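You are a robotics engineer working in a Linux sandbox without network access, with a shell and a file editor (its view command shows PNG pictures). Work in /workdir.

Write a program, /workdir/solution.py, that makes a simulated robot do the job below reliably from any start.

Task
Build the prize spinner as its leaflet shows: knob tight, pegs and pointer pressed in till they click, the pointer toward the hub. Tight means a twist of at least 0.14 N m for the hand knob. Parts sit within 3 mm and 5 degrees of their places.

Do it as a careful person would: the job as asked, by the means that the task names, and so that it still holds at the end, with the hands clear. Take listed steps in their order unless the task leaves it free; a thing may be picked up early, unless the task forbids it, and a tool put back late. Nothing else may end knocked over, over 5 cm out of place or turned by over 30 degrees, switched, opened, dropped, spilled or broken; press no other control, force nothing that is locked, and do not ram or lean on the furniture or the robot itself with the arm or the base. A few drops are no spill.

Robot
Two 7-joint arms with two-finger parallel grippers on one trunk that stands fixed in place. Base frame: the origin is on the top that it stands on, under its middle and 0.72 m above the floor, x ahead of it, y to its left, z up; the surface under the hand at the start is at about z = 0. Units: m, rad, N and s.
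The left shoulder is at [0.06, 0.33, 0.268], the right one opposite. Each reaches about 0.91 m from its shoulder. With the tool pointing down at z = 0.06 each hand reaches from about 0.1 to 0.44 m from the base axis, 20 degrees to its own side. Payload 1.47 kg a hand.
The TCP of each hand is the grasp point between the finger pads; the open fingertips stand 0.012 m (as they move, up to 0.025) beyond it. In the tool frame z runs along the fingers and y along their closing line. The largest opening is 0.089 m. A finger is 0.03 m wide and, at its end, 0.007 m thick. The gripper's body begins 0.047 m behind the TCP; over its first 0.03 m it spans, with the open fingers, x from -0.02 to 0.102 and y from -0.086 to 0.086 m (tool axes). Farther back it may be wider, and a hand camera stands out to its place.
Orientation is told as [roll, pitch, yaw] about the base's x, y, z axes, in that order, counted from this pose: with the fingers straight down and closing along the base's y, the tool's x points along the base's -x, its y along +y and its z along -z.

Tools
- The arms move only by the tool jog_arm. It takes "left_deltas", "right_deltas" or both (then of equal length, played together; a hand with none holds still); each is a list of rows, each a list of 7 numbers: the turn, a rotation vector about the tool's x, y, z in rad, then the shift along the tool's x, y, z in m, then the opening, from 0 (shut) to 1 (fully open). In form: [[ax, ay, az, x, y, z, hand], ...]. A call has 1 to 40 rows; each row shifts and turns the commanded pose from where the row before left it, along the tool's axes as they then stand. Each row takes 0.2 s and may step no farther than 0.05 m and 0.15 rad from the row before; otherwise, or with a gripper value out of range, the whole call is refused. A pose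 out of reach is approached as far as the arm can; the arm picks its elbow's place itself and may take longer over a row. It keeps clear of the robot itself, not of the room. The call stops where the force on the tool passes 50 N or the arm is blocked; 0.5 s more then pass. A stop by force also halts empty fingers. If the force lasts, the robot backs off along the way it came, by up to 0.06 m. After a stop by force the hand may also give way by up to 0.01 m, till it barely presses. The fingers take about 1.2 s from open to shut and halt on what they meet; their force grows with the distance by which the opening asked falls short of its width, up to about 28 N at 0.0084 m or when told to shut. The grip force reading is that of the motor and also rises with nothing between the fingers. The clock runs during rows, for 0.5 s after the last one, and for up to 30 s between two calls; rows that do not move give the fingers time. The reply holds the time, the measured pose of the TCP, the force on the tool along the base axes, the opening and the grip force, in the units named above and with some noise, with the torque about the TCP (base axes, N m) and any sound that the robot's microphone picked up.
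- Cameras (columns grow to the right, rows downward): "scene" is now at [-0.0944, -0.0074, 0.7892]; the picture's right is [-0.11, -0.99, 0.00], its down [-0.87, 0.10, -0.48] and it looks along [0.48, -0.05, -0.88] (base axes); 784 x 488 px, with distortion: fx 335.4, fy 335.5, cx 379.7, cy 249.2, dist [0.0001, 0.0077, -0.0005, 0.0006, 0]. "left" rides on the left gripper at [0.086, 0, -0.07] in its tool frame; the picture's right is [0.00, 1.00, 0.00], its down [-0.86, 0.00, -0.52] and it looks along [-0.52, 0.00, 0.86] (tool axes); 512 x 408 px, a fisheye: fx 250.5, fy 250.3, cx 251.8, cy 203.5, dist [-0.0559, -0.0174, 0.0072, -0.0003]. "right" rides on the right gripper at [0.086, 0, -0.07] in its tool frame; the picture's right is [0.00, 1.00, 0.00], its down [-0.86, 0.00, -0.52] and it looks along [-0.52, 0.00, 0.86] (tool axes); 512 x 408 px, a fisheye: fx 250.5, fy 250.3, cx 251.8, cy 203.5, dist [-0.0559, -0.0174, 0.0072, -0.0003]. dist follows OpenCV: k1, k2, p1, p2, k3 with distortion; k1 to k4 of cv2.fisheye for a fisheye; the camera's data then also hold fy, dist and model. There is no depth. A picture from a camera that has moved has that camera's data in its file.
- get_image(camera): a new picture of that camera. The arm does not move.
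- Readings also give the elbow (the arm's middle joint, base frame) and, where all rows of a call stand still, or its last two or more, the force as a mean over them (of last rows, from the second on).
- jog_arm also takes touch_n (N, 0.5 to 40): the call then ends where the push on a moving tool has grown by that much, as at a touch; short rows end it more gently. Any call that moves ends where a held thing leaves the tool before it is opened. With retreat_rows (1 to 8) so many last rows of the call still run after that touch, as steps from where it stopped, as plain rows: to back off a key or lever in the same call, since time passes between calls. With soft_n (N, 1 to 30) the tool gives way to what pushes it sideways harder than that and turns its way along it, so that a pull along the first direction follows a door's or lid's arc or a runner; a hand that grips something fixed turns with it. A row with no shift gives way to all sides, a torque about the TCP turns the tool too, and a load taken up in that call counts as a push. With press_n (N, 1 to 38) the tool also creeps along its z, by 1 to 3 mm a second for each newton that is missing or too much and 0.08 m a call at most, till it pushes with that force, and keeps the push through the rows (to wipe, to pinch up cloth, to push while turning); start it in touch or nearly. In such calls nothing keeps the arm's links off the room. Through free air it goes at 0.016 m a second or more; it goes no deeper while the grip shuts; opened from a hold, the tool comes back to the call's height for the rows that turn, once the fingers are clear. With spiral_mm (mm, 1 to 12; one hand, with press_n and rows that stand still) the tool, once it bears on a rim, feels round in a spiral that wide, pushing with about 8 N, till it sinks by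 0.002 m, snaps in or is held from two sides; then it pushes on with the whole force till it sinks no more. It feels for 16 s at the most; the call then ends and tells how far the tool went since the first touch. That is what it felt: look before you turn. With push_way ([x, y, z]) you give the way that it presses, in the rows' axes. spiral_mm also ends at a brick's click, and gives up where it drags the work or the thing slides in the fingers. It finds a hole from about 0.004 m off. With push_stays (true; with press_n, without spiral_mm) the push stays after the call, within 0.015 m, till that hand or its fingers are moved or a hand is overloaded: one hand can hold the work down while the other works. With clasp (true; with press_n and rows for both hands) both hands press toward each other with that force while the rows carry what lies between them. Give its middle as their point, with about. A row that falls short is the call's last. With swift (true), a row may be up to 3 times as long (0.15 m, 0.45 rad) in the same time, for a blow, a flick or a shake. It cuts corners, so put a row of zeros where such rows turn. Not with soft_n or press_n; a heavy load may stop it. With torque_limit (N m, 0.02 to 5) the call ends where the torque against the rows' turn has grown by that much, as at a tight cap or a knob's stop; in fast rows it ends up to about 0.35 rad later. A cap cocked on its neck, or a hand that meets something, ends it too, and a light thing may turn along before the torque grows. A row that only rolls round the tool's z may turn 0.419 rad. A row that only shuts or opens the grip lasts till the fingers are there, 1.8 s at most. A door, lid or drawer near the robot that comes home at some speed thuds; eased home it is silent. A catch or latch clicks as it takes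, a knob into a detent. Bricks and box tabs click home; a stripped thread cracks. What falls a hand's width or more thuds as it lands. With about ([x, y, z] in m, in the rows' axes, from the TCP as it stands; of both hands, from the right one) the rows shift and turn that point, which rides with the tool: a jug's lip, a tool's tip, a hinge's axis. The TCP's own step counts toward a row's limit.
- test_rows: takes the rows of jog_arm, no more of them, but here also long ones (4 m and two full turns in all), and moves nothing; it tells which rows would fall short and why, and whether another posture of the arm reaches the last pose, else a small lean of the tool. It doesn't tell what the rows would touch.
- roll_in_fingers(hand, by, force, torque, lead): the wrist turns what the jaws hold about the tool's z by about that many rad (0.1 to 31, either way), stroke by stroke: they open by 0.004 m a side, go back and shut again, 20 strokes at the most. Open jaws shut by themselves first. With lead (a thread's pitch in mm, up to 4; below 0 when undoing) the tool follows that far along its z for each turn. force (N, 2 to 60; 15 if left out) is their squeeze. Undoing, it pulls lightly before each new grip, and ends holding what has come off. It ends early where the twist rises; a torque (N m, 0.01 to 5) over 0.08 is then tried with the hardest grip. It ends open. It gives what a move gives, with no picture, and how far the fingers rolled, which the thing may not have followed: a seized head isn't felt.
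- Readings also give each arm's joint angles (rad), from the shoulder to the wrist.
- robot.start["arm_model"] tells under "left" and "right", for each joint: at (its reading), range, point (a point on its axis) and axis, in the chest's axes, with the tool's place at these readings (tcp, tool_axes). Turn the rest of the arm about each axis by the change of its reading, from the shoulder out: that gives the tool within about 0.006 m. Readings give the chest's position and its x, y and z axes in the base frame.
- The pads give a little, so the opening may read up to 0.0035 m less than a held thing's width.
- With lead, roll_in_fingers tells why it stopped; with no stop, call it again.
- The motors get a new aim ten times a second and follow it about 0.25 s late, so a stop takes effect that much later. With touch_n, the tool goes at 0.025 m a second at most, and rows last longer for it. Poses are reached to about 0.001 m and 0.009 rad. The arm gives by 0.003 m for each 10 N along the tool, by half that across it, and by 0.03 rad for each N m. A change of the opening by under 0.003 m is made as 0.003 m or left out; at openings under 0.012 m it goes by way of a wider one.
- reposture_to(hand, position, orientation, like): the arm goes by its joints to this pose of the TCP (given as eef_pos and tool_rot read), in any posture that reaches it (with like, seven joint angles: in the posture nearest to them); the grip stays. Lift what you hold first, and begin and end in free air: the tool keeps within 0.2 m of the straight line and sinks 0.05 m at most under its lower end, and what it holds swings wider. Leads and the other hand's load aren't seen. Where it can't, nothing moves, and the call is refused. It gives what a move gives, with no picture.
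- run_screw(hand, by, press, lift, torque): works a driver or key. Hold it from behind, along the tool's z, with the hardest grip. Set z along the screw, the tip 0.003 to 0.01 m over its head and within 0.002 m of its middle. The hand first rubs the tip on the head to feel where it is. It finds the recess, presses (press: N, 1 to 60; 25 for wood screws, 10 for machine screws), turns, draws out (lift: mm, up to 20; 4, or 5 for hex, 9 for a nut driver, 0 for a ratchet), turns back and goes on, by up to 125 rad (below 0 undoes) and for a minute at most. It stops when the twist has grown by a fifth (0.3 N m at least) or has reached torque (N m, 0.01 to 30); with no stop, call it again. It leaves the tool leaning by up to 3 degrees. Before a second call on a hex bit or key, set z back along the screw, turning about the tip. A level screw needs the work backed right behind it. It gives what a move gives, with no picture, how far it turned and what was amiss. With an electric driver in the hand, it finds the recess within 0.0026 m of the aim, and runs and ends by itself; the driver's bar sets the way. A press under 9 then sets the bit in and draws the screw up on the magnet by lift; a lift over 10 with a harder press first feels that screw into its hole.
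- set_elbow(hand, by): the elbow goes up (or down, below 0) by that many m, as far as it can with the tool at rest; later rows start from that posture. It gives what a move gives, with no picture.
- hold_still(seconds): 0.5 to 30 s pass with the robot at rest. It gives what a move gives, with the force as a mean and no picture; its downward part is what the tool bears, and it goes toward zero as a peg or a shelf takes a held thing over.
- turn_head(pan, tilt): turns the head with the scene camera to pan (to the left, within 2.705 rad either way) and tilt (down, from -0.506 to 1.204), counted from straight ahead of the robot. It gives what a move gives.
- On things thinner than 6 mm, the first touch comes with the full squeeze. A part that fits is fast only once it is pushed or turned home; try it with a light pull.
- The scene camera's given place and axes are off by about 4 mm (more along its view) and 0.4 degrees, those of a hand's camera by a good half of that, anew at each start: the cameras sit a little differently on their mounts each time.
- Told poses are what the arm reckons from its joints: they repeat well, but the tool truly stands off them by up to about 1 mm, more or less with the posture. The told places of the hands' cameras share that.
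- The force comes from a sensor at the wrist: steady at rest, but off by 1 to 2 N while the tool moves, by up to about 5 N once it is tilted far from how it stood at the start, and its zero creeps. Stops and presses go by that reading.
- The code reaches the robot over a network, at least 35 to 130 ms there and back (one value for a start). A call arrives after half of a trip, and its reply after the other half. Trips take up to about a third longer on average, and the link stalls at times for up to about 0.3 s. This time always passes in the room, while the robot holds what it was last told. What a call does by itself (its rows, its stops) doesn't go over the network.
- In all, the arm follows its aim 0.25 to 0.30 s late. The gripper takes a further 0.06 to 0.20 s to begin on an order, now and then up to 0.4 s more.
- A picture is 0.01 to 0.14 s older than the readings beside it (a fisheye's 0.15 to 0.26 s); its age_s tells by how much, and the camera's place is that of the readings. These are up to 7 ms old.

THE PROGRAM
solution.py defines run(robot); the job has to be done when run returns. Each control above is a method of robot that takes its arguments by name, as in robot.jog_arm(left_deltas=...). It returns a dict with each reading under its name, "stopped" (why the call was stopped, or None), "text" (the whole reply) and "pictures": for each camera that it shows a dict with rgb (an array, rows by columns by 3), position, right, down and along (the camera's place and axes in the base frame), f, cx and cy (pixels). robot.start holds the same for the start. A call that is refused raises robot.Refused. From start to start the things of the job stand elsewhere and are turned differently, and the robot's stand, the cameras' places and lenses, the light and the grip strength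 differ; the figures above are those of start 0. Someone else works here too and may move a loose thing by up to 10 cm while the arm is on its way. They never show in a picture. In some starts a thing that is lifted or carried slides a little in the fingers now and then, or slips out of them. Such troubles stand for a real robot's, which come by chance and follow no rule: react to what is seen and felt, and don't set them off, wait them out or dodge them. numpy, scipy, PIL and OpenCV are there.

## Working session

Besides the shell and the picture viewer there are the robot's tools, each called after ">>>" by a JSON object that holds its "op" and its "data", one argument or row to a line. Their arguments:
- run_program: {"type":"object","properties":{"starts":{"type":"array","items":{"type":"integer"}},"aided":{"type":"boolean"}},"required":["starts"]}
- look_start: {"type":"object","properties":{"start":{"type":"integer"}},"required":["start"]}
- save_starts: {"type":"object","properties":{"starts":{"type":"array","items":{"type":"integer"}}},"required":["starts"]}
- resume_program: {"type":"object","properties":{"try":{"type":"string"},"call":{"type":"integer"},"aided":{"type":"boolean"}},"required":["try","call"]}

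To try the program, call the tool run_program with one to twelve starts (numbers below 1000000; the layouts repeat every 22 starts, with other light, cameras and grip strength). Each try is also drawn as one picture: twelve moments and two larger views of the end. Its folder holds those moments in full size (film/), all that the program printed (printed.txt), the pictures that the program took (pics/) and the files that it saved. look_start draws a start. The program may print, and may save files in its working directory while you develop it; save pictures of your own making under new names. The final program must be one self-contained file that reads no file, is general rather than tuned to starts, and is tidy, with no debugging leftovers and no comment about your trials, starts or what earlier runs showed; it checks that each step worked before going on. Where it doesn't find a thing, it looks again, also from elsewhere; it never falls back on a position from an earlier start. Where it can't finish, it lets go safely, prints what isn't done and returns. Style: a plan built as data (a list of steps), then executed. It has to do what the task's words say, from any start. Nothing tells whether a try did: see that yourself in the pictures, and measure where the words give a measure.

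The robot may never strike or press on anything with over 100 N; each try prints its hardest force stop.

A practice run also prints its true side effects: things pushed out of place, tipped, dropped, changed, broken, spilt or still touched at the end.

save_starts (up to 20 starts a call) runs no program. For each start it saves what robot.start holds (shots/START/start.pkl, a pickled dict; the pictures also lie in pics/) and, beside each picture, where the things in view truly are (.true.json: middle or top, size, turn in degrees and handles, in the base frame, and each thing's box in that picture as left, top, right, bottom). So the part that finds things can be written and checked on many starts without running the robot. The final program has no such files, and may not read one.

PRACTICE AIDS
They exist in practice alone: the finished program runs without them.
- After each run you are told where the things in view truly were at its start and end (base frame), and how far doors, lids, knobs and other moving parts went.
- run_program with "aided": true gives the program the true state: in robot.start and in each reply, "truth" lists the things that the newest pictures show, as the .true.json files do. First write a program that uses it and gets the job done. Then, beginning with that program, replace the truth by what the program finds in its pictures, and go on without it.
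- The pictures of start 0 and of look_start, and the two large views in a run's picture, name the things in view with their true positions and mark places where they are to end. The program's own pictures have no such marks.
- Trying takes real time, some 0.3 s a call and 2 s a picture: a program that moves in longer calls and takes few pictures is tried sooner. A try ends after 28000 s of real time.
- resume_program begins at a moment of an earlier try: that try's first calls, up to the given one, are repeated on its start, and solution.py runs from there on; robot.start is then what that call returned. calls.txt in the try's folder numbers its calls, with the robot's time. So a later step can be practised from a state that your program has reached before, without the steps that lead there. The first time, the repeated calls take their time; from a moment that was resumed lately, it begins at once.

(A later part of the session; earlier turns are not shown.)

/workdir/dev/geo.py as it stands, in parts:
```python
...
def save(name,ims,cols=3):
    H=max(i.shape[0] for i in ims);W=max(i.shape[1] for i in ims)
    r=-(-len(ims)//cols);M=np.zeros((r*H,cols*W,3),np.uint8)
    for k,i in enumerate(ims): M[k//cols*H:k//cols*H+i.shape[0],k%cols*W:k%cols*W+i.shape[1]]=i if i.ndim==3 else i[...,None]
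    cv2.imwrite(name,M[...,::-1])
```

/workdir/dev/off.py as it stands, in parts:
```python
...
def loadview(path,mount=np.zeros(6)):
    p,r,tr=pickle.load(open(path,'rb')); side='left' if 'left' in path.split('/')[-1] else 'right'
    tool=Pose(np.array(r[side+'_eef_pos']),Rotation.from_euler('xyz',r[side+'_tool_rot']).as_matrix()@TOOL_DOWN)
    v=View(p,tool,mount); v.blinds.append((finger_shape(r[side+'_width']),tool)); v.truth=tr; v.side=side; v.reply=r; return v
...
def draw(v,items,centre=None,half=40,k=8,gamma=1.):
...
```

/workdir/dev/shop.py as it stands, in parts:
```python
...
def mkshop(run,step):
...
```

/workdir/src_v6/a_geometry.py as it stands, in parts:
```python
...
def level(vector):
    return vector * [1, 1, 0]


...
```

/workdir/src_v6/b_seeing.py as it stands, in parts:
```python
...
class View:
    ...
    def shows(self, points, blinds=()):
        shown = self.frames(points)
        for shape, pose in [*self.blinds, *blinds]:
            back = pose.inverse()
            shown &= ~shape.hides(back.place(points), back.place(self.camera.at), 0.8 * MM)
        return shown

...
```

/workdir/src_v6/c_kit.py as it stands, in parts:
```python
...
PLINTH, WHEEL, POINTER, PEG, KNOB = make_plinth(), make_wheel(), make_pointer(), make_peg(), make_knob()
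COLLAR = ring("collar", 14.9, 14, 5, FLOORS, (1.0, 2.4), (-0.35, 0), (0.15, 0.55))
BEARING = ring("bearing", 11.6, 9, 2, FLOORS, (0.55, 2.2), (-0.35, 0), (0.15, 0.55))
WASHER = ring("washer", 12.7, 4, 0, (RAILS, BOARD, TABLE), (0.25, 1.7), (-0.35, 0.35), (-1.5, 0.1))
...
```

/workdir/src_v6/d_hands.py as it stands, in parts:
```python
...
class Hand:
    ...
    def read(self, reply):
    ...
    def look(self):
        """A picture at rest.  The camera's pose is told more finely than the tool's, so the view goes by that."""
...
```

View /tmp/o.png

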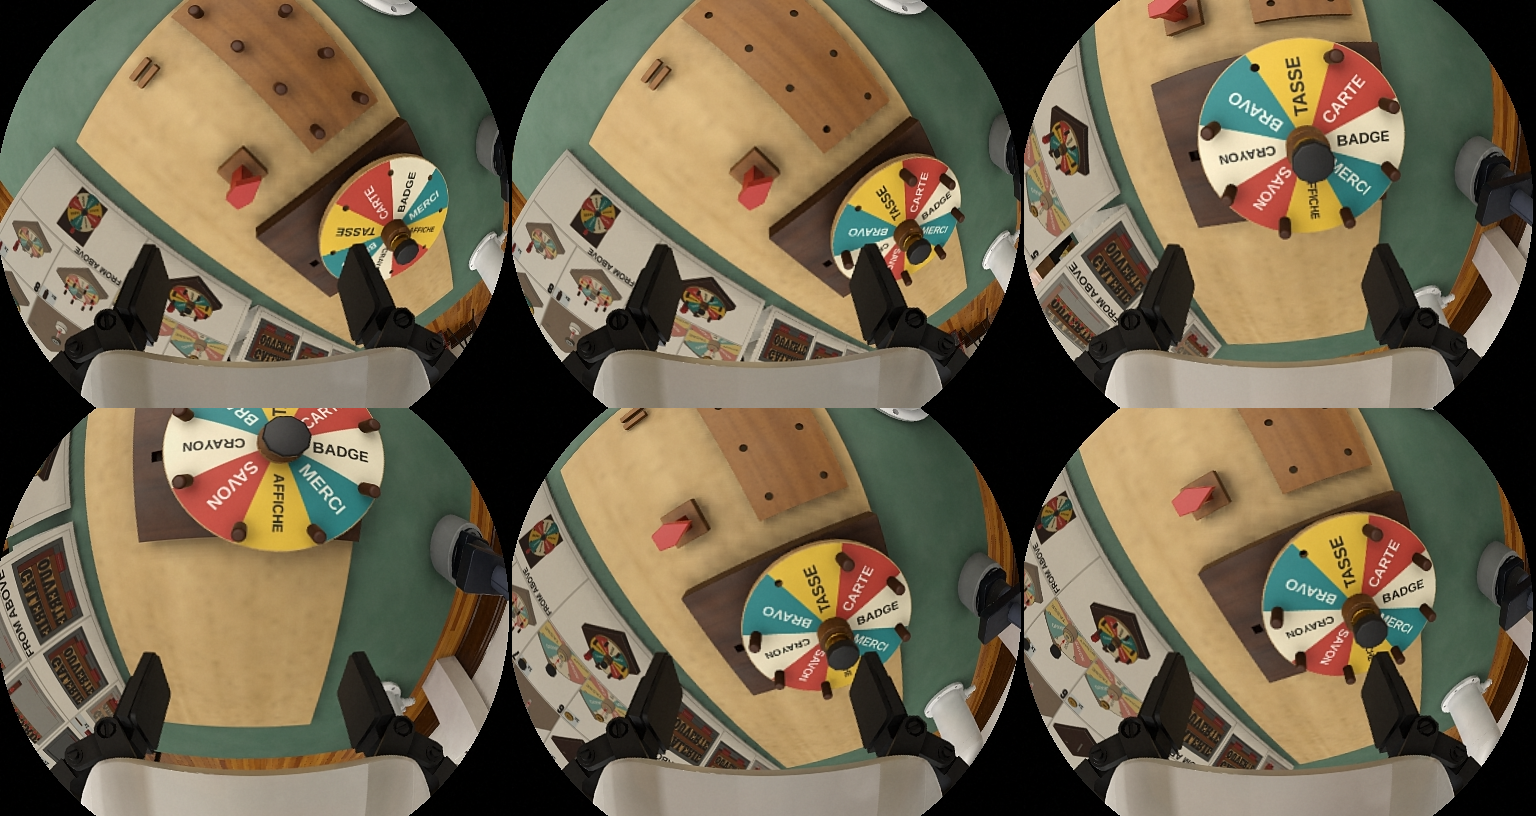

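```bash
cd /workdir; for f in runs/0[0-5][0-9]_start*/printed.txt; do r=$(echo $f | cut -d/ -f2); grep -h "slipped out" $f | sed "s/^/$r /"; done | cut -c1-120; for r in 019 038 039 046 050 052; do echo $r $(cat runs/${r}_start*/printed.txt | grep -c gripped); done
```

```text
038_start0 put the wheel on the axle: the wheel slipped out of the fingers
038_start0 press in peg 5: the peg slipped out of the fingers
038_start2 press in peg 5: the peg slipped out of the fingers
039_start6 press in peg 2: the peg slipped out of the fingers
046_start13 press in peg 4: the peg slipped out of the fingers
046_start18 put the wheel on the axle: the wheel slipped out of the fingers
046_start19 put the washer on the axle: the washer slipped out of the fingers
050_start21 press in peg 5: the peg slipped out of the fingers
050_start21 press in peg 8: the peg slipped out of the fingers
050_start22 put the bearing on the axle: the bearing slipped out of the fingers
052_start28 press in peg 7: the peg slipped out of the fingers
052_start28 press in peg 8: the peg slipped out of the fingers
052_start28 press in peg 8: the peg slipped out of the fingers
019 0
038 82
039 111
046 90
050 116
052 176
```

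```bash
cd /workdir; grep -h "^END" runs/051_start*/printed.txt | paste - - - - - - | cut -c1-330; cat dev/x7.py | head -40; ls runs/051_start0 | head -50 | tr '\n' ' '; ls runs/040_start0 | tr '\n' ' ' | cut -c1-1500
```

```text
END collar [0.07, -0.035, 0.007] 180	END bearing [0.287, 0.022, 0.017] 0	END washer [0.312, -0.197, 0.014] 0	END wheel [0.331, 0.124, 0.026] 0	END knob [0.319, -0.241, 0.025] 55	END pointer [0.371, -0.173, 0.044] 82
END collar [0.247, 0.263, 0.025] 27	END bearing [0.226, 0.259, 0.017] 0	END washer [0.354, -0.367, 0.014] 0	END wheel [0.394, 0.262, 0.026] 0	END knob [0.331, -0.346, 0.023] 180	END pointer [0.305, -0.208, 0.023] 89
END collar [0.26, 0.207, 0.019] 0	END bearing [0.249, 0.238, 0.017] 0	END washer [0.384, -0.369, 0.014] 0	END wheel [0.418, 0.237, 0.026] 0	END knob [0.394, -0.314, 0.023] 180	END pointer [0.412, -0.216, 0.029] 86
END collar [0.232, 0.301, 0.019] 0	END bearing [0.264, -0.016, 0.041] 0	END washer [0.347, -0.347, 0.014] 0	END wheel [0.322, 0.133, 0.026] 0	END knob [0.36, -0.313, 0.023] 0	END pointer [0.379, -0.124, 0.047] 89
END collar [0.288, -0.036, 0.043] 0	END bearing [0.256, 0.18, 0.017] 0	END washer [0.392, -0.373, 0.014] 0	END wheel [0.414, 0.263, 0.026] 0	END knob [0.349, -0.341, 0.023] 180	END pointer [0.41, -0.211, 0.028] 84
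END collar [0.245, 0.115, 0.019] 0	END bearing [0.212, 0.083, 0.017] 0	END washer [0.364, -0.343, 0.014] 0	END wheel [0.358, 0.22, 0.026] 0	END knob [0.353, -0.141, 0.047] 180	END pointer [0.374, -0.199, 0.03] 66
END collar [0.273, 0.05, 0.019] 0	END bearing [0.252, 0.152, 0.017] 0	END washer [0.317, -0.21, 0.019] 152	END wheel [0.378, 0.188, 0.026] 0	END knob [0.398, -0.328, 0.023] 0	END pointer [0.516, -0.138, 0.02] 83
END collar [0.287, 0.121, 0.019] 0	END bearing [0.242, 0.22, 0.017] 0	END washer [0.356, -0.36, 0.014] 0	END wheel [0.413, 0.266, 0.026] 0	END knob [0.366, -0.298, 0.025] 55	END pointer [0.44, -0.182, 0.021] 86
exec(open('/workdir/dev/shop.py').read())
import io,contextlib
def shopfor(run,n):
    if glob.glob(f'runs/{run}/state40.txt'): return mkshop(run,40)
    step=max(k for k in range(27) if glob.glob(f'runs/{run}/state{k:02d}.txt') and eval(open(f'runs/{run}/state{k:02d}.txt').read())['call']<{49:222,39:190}.get(n,9999)) 
    return mkshop(run,step)
cases=[('040_start0',n) for n in range(28,38)]+[('039_start6',49),('039_start6',91),('039_start6',92),('039_start6',94),('039_start6',99),('038_start0',92),('038_start0',93),('039_start5',39),('039_start7',39)]
if sys.argv[1:]: cases=[(sys.argv[1],int(n)) for n in sys.argv[2:]]
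def one(c):
    run,n=c; shop=shopfor(run,n); v=slook(shop,run,n); t=time.time()
    buf=io.StringIO()
    with contextlib.redirect_stdout(buf): f=shop.loose(v,TOPPLED,v.camera.at,.22)
    sup=[x[3:] for x in eval(buf.getvalue().split('toppled peg')[1])] if f else []
    out=[]; T=[t for t in v.truth if 'peg' in t['name']]; seen=set()
    for p,s in zip(f,sup):
        c=p.place(np.array([-.004,0,.0058])); d=[np.linalg.norm(np.cross(unit(np.array(t['centre'])-v.camera.at),c-v.camera.at)) for t in T]; k=int(np.argmin(d))
        if d[k]<.008 and T[k]['tilt']>20:
            seen.add(k); out.append('ok%s(%d:%.0f dz%.0f y%.0f/%d)'%(s,T[k]['centre'][0]*1000,d[k]/MM,(c-T[k]['centre'])[2]/MM,np.degrees(wrap(p.yaw-np.radians(T[k]['yaw']+90+180*(T[k]['yaw']==-161)))),abs(T[k]['tilt']-90)))
        else: out.append(('STAND' if d[k]<.01 else 'FALSE')+'%s%s'%(s,np.round(c/MM).astype(int)))
    miss=[np.round(np.array(t['centre'])*1000).astype(int).tolist() for k,t in enumerate(T) if t['tilt']>20 and k not in seen and v.shows(np.array([t['centre']])+UP*.006,shop.built())[0]]
    return f'{run} {n} %.1fs '%(time.time()-t)+' '.join(out).replace(", ","/")+f'  MISS {miss}'
from multiprocessing import Pool
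with Pool(2) as p: print('\n'.join(p.map(one,cases)))
calls.txt film film.png look000_left.pkl look001_left.pkl look002_left.pkl look003_left.pkl look004_left.pkl look005_left.pkl look006_left.pkl look007_left.pkl look008_left.pkl look009_left.pkl look010_left.pkl look011_left.pkl look012_left.pkl look013_left.pkl look014_left.pkl look015_left.pkl look016_left.pkl look017_right.pkl look018_right.pkl look019_right.pkl look020_right.pkl look021_right.pkl look022_right.pkl look023_right.pkl look024_right.pkl look025_right.pkl look026_right.pkl look027_right.pkl look028_right.pkl look029_right.pkl look030_right.pkl look031_right.pkl look032_left.pkl look033_left.pkl look034_left.pkl look035_left.pkl look036_left.pkl look037_left.pkl pics printed.txt solution.py state00.txt calls.txt film film.png look000_right.pkl look001_right.pkl look002_right.pkl look003_right.pkl look004_right.pkl look005_right.pkl look006_right.pkl look007_right.pkl look008_right.pkl look009_right.pkl look010_right.pkl look011_right.pkl look012_right.pkl look013_right.pkl look014_right.pkl look015_right.pkl look016_right.pkl look017_right.pkl look018_right.pkl look019_right.pkl look020_right.pkl look021_right.pkl look022_right.pkl look023_right.pkl look024_right.pkl look025_right.pkl look026_right.pkl look027_right.pkl look028_right.pkl look029_right.pkl look030_right.pkl look031_right.pkl look032_right.pkl look033_right.pkl look034_right.pkl look035_right.pkl look036_right.pkl look037_right.pkl pics printed.txt solution.py state40.txt 
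```

```bash
cd /workdir; cat > dev/topdata.py <<'E'
exec(open('/workdir/dev/shop.py').read())
def shopfor(run,n):
    if glob.glob(f'/workdir/runs/{run}/state40.txt'): return mkshop(run,40)
    if run.startswith('051'): return mkshop(run,0)
    calls=[int(l.split()[0]) for l in open(f'/workdir/runs/{run}/calls.txt') if 'get_image' in l]
    step=max(k for k in range(28) if glob.glob(f'/workdir/runs/{run}/state{k:02d}.txt') and eval(open(f'/workdir/runs/{run}/state{k:02d}.txt').read())['call']<calls[n])
    return mkshop(run,step)
PARTS={p.name:p for p in (COLLAR,BEARING,WASHER,KNOB,POINTER,PEG)}
def toppled_in(v,name):
    ring=name in('collar','bearing','washer')
    return [t for t in v.truth if t['name'].endswith(name) and 12<t['tilt']<(168 if ring else 999)]
def cases():
    out=[]
    for run in [f'051_start{k}' for k in range(8)]+['040_start0']:
        for f in sorted(glob.glob(f'/workdir/runs/{run}/look*.pkl')):
            n=int(f.split('/')[-1][4:7]); v=loadview(f)
            if v.reply[v.side+'_eef_pos'][2]<.17: continue
            for name in PARTS:
                if any(v.shows(np.array([t['centre']]))[0] and np.linalg.norm(level(v.camera.at-t['centre']))<.2 for t in toppled_in(v,name)): out.append((run,n,name))
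    return out
E
cat > /tmp/v.py <<'E'
exec(open('/workdir/dev/topdata.py').read())
C=cases(); print(len(C), {n:sum(c[2]==n for c in C) for n in PARTS})
ims=[]; seen={}
for run,n,name in C:
    if name=='peg': continue
    seen[run,name]=seen.get((run,name),0)+1
    if seen[run,name]>2: continue
    v=look(run,n); t=toppled_in(v,name)[0]
    im=draw(v,[],np.array(t['centre']),half=42 if name=='pointer' else 28,k=6,gamma=.7); im=cv2.resize(im,(240,240),interpolation=cv2.INTER_AREA); cv2.putText(im,f"{run[-1]} {n} {t['tilt']}",(3,14),0,.5,(0,0,255),1); ims.append(im)
save('/tmp/o.png',ims,7)
E
python3 /tmp/v.py
```

```text
85 {'collar': 13, 'bearing': 0, 'washer': 8, 'knob': 24, 'pointer': 24, 'peg': 16}
```

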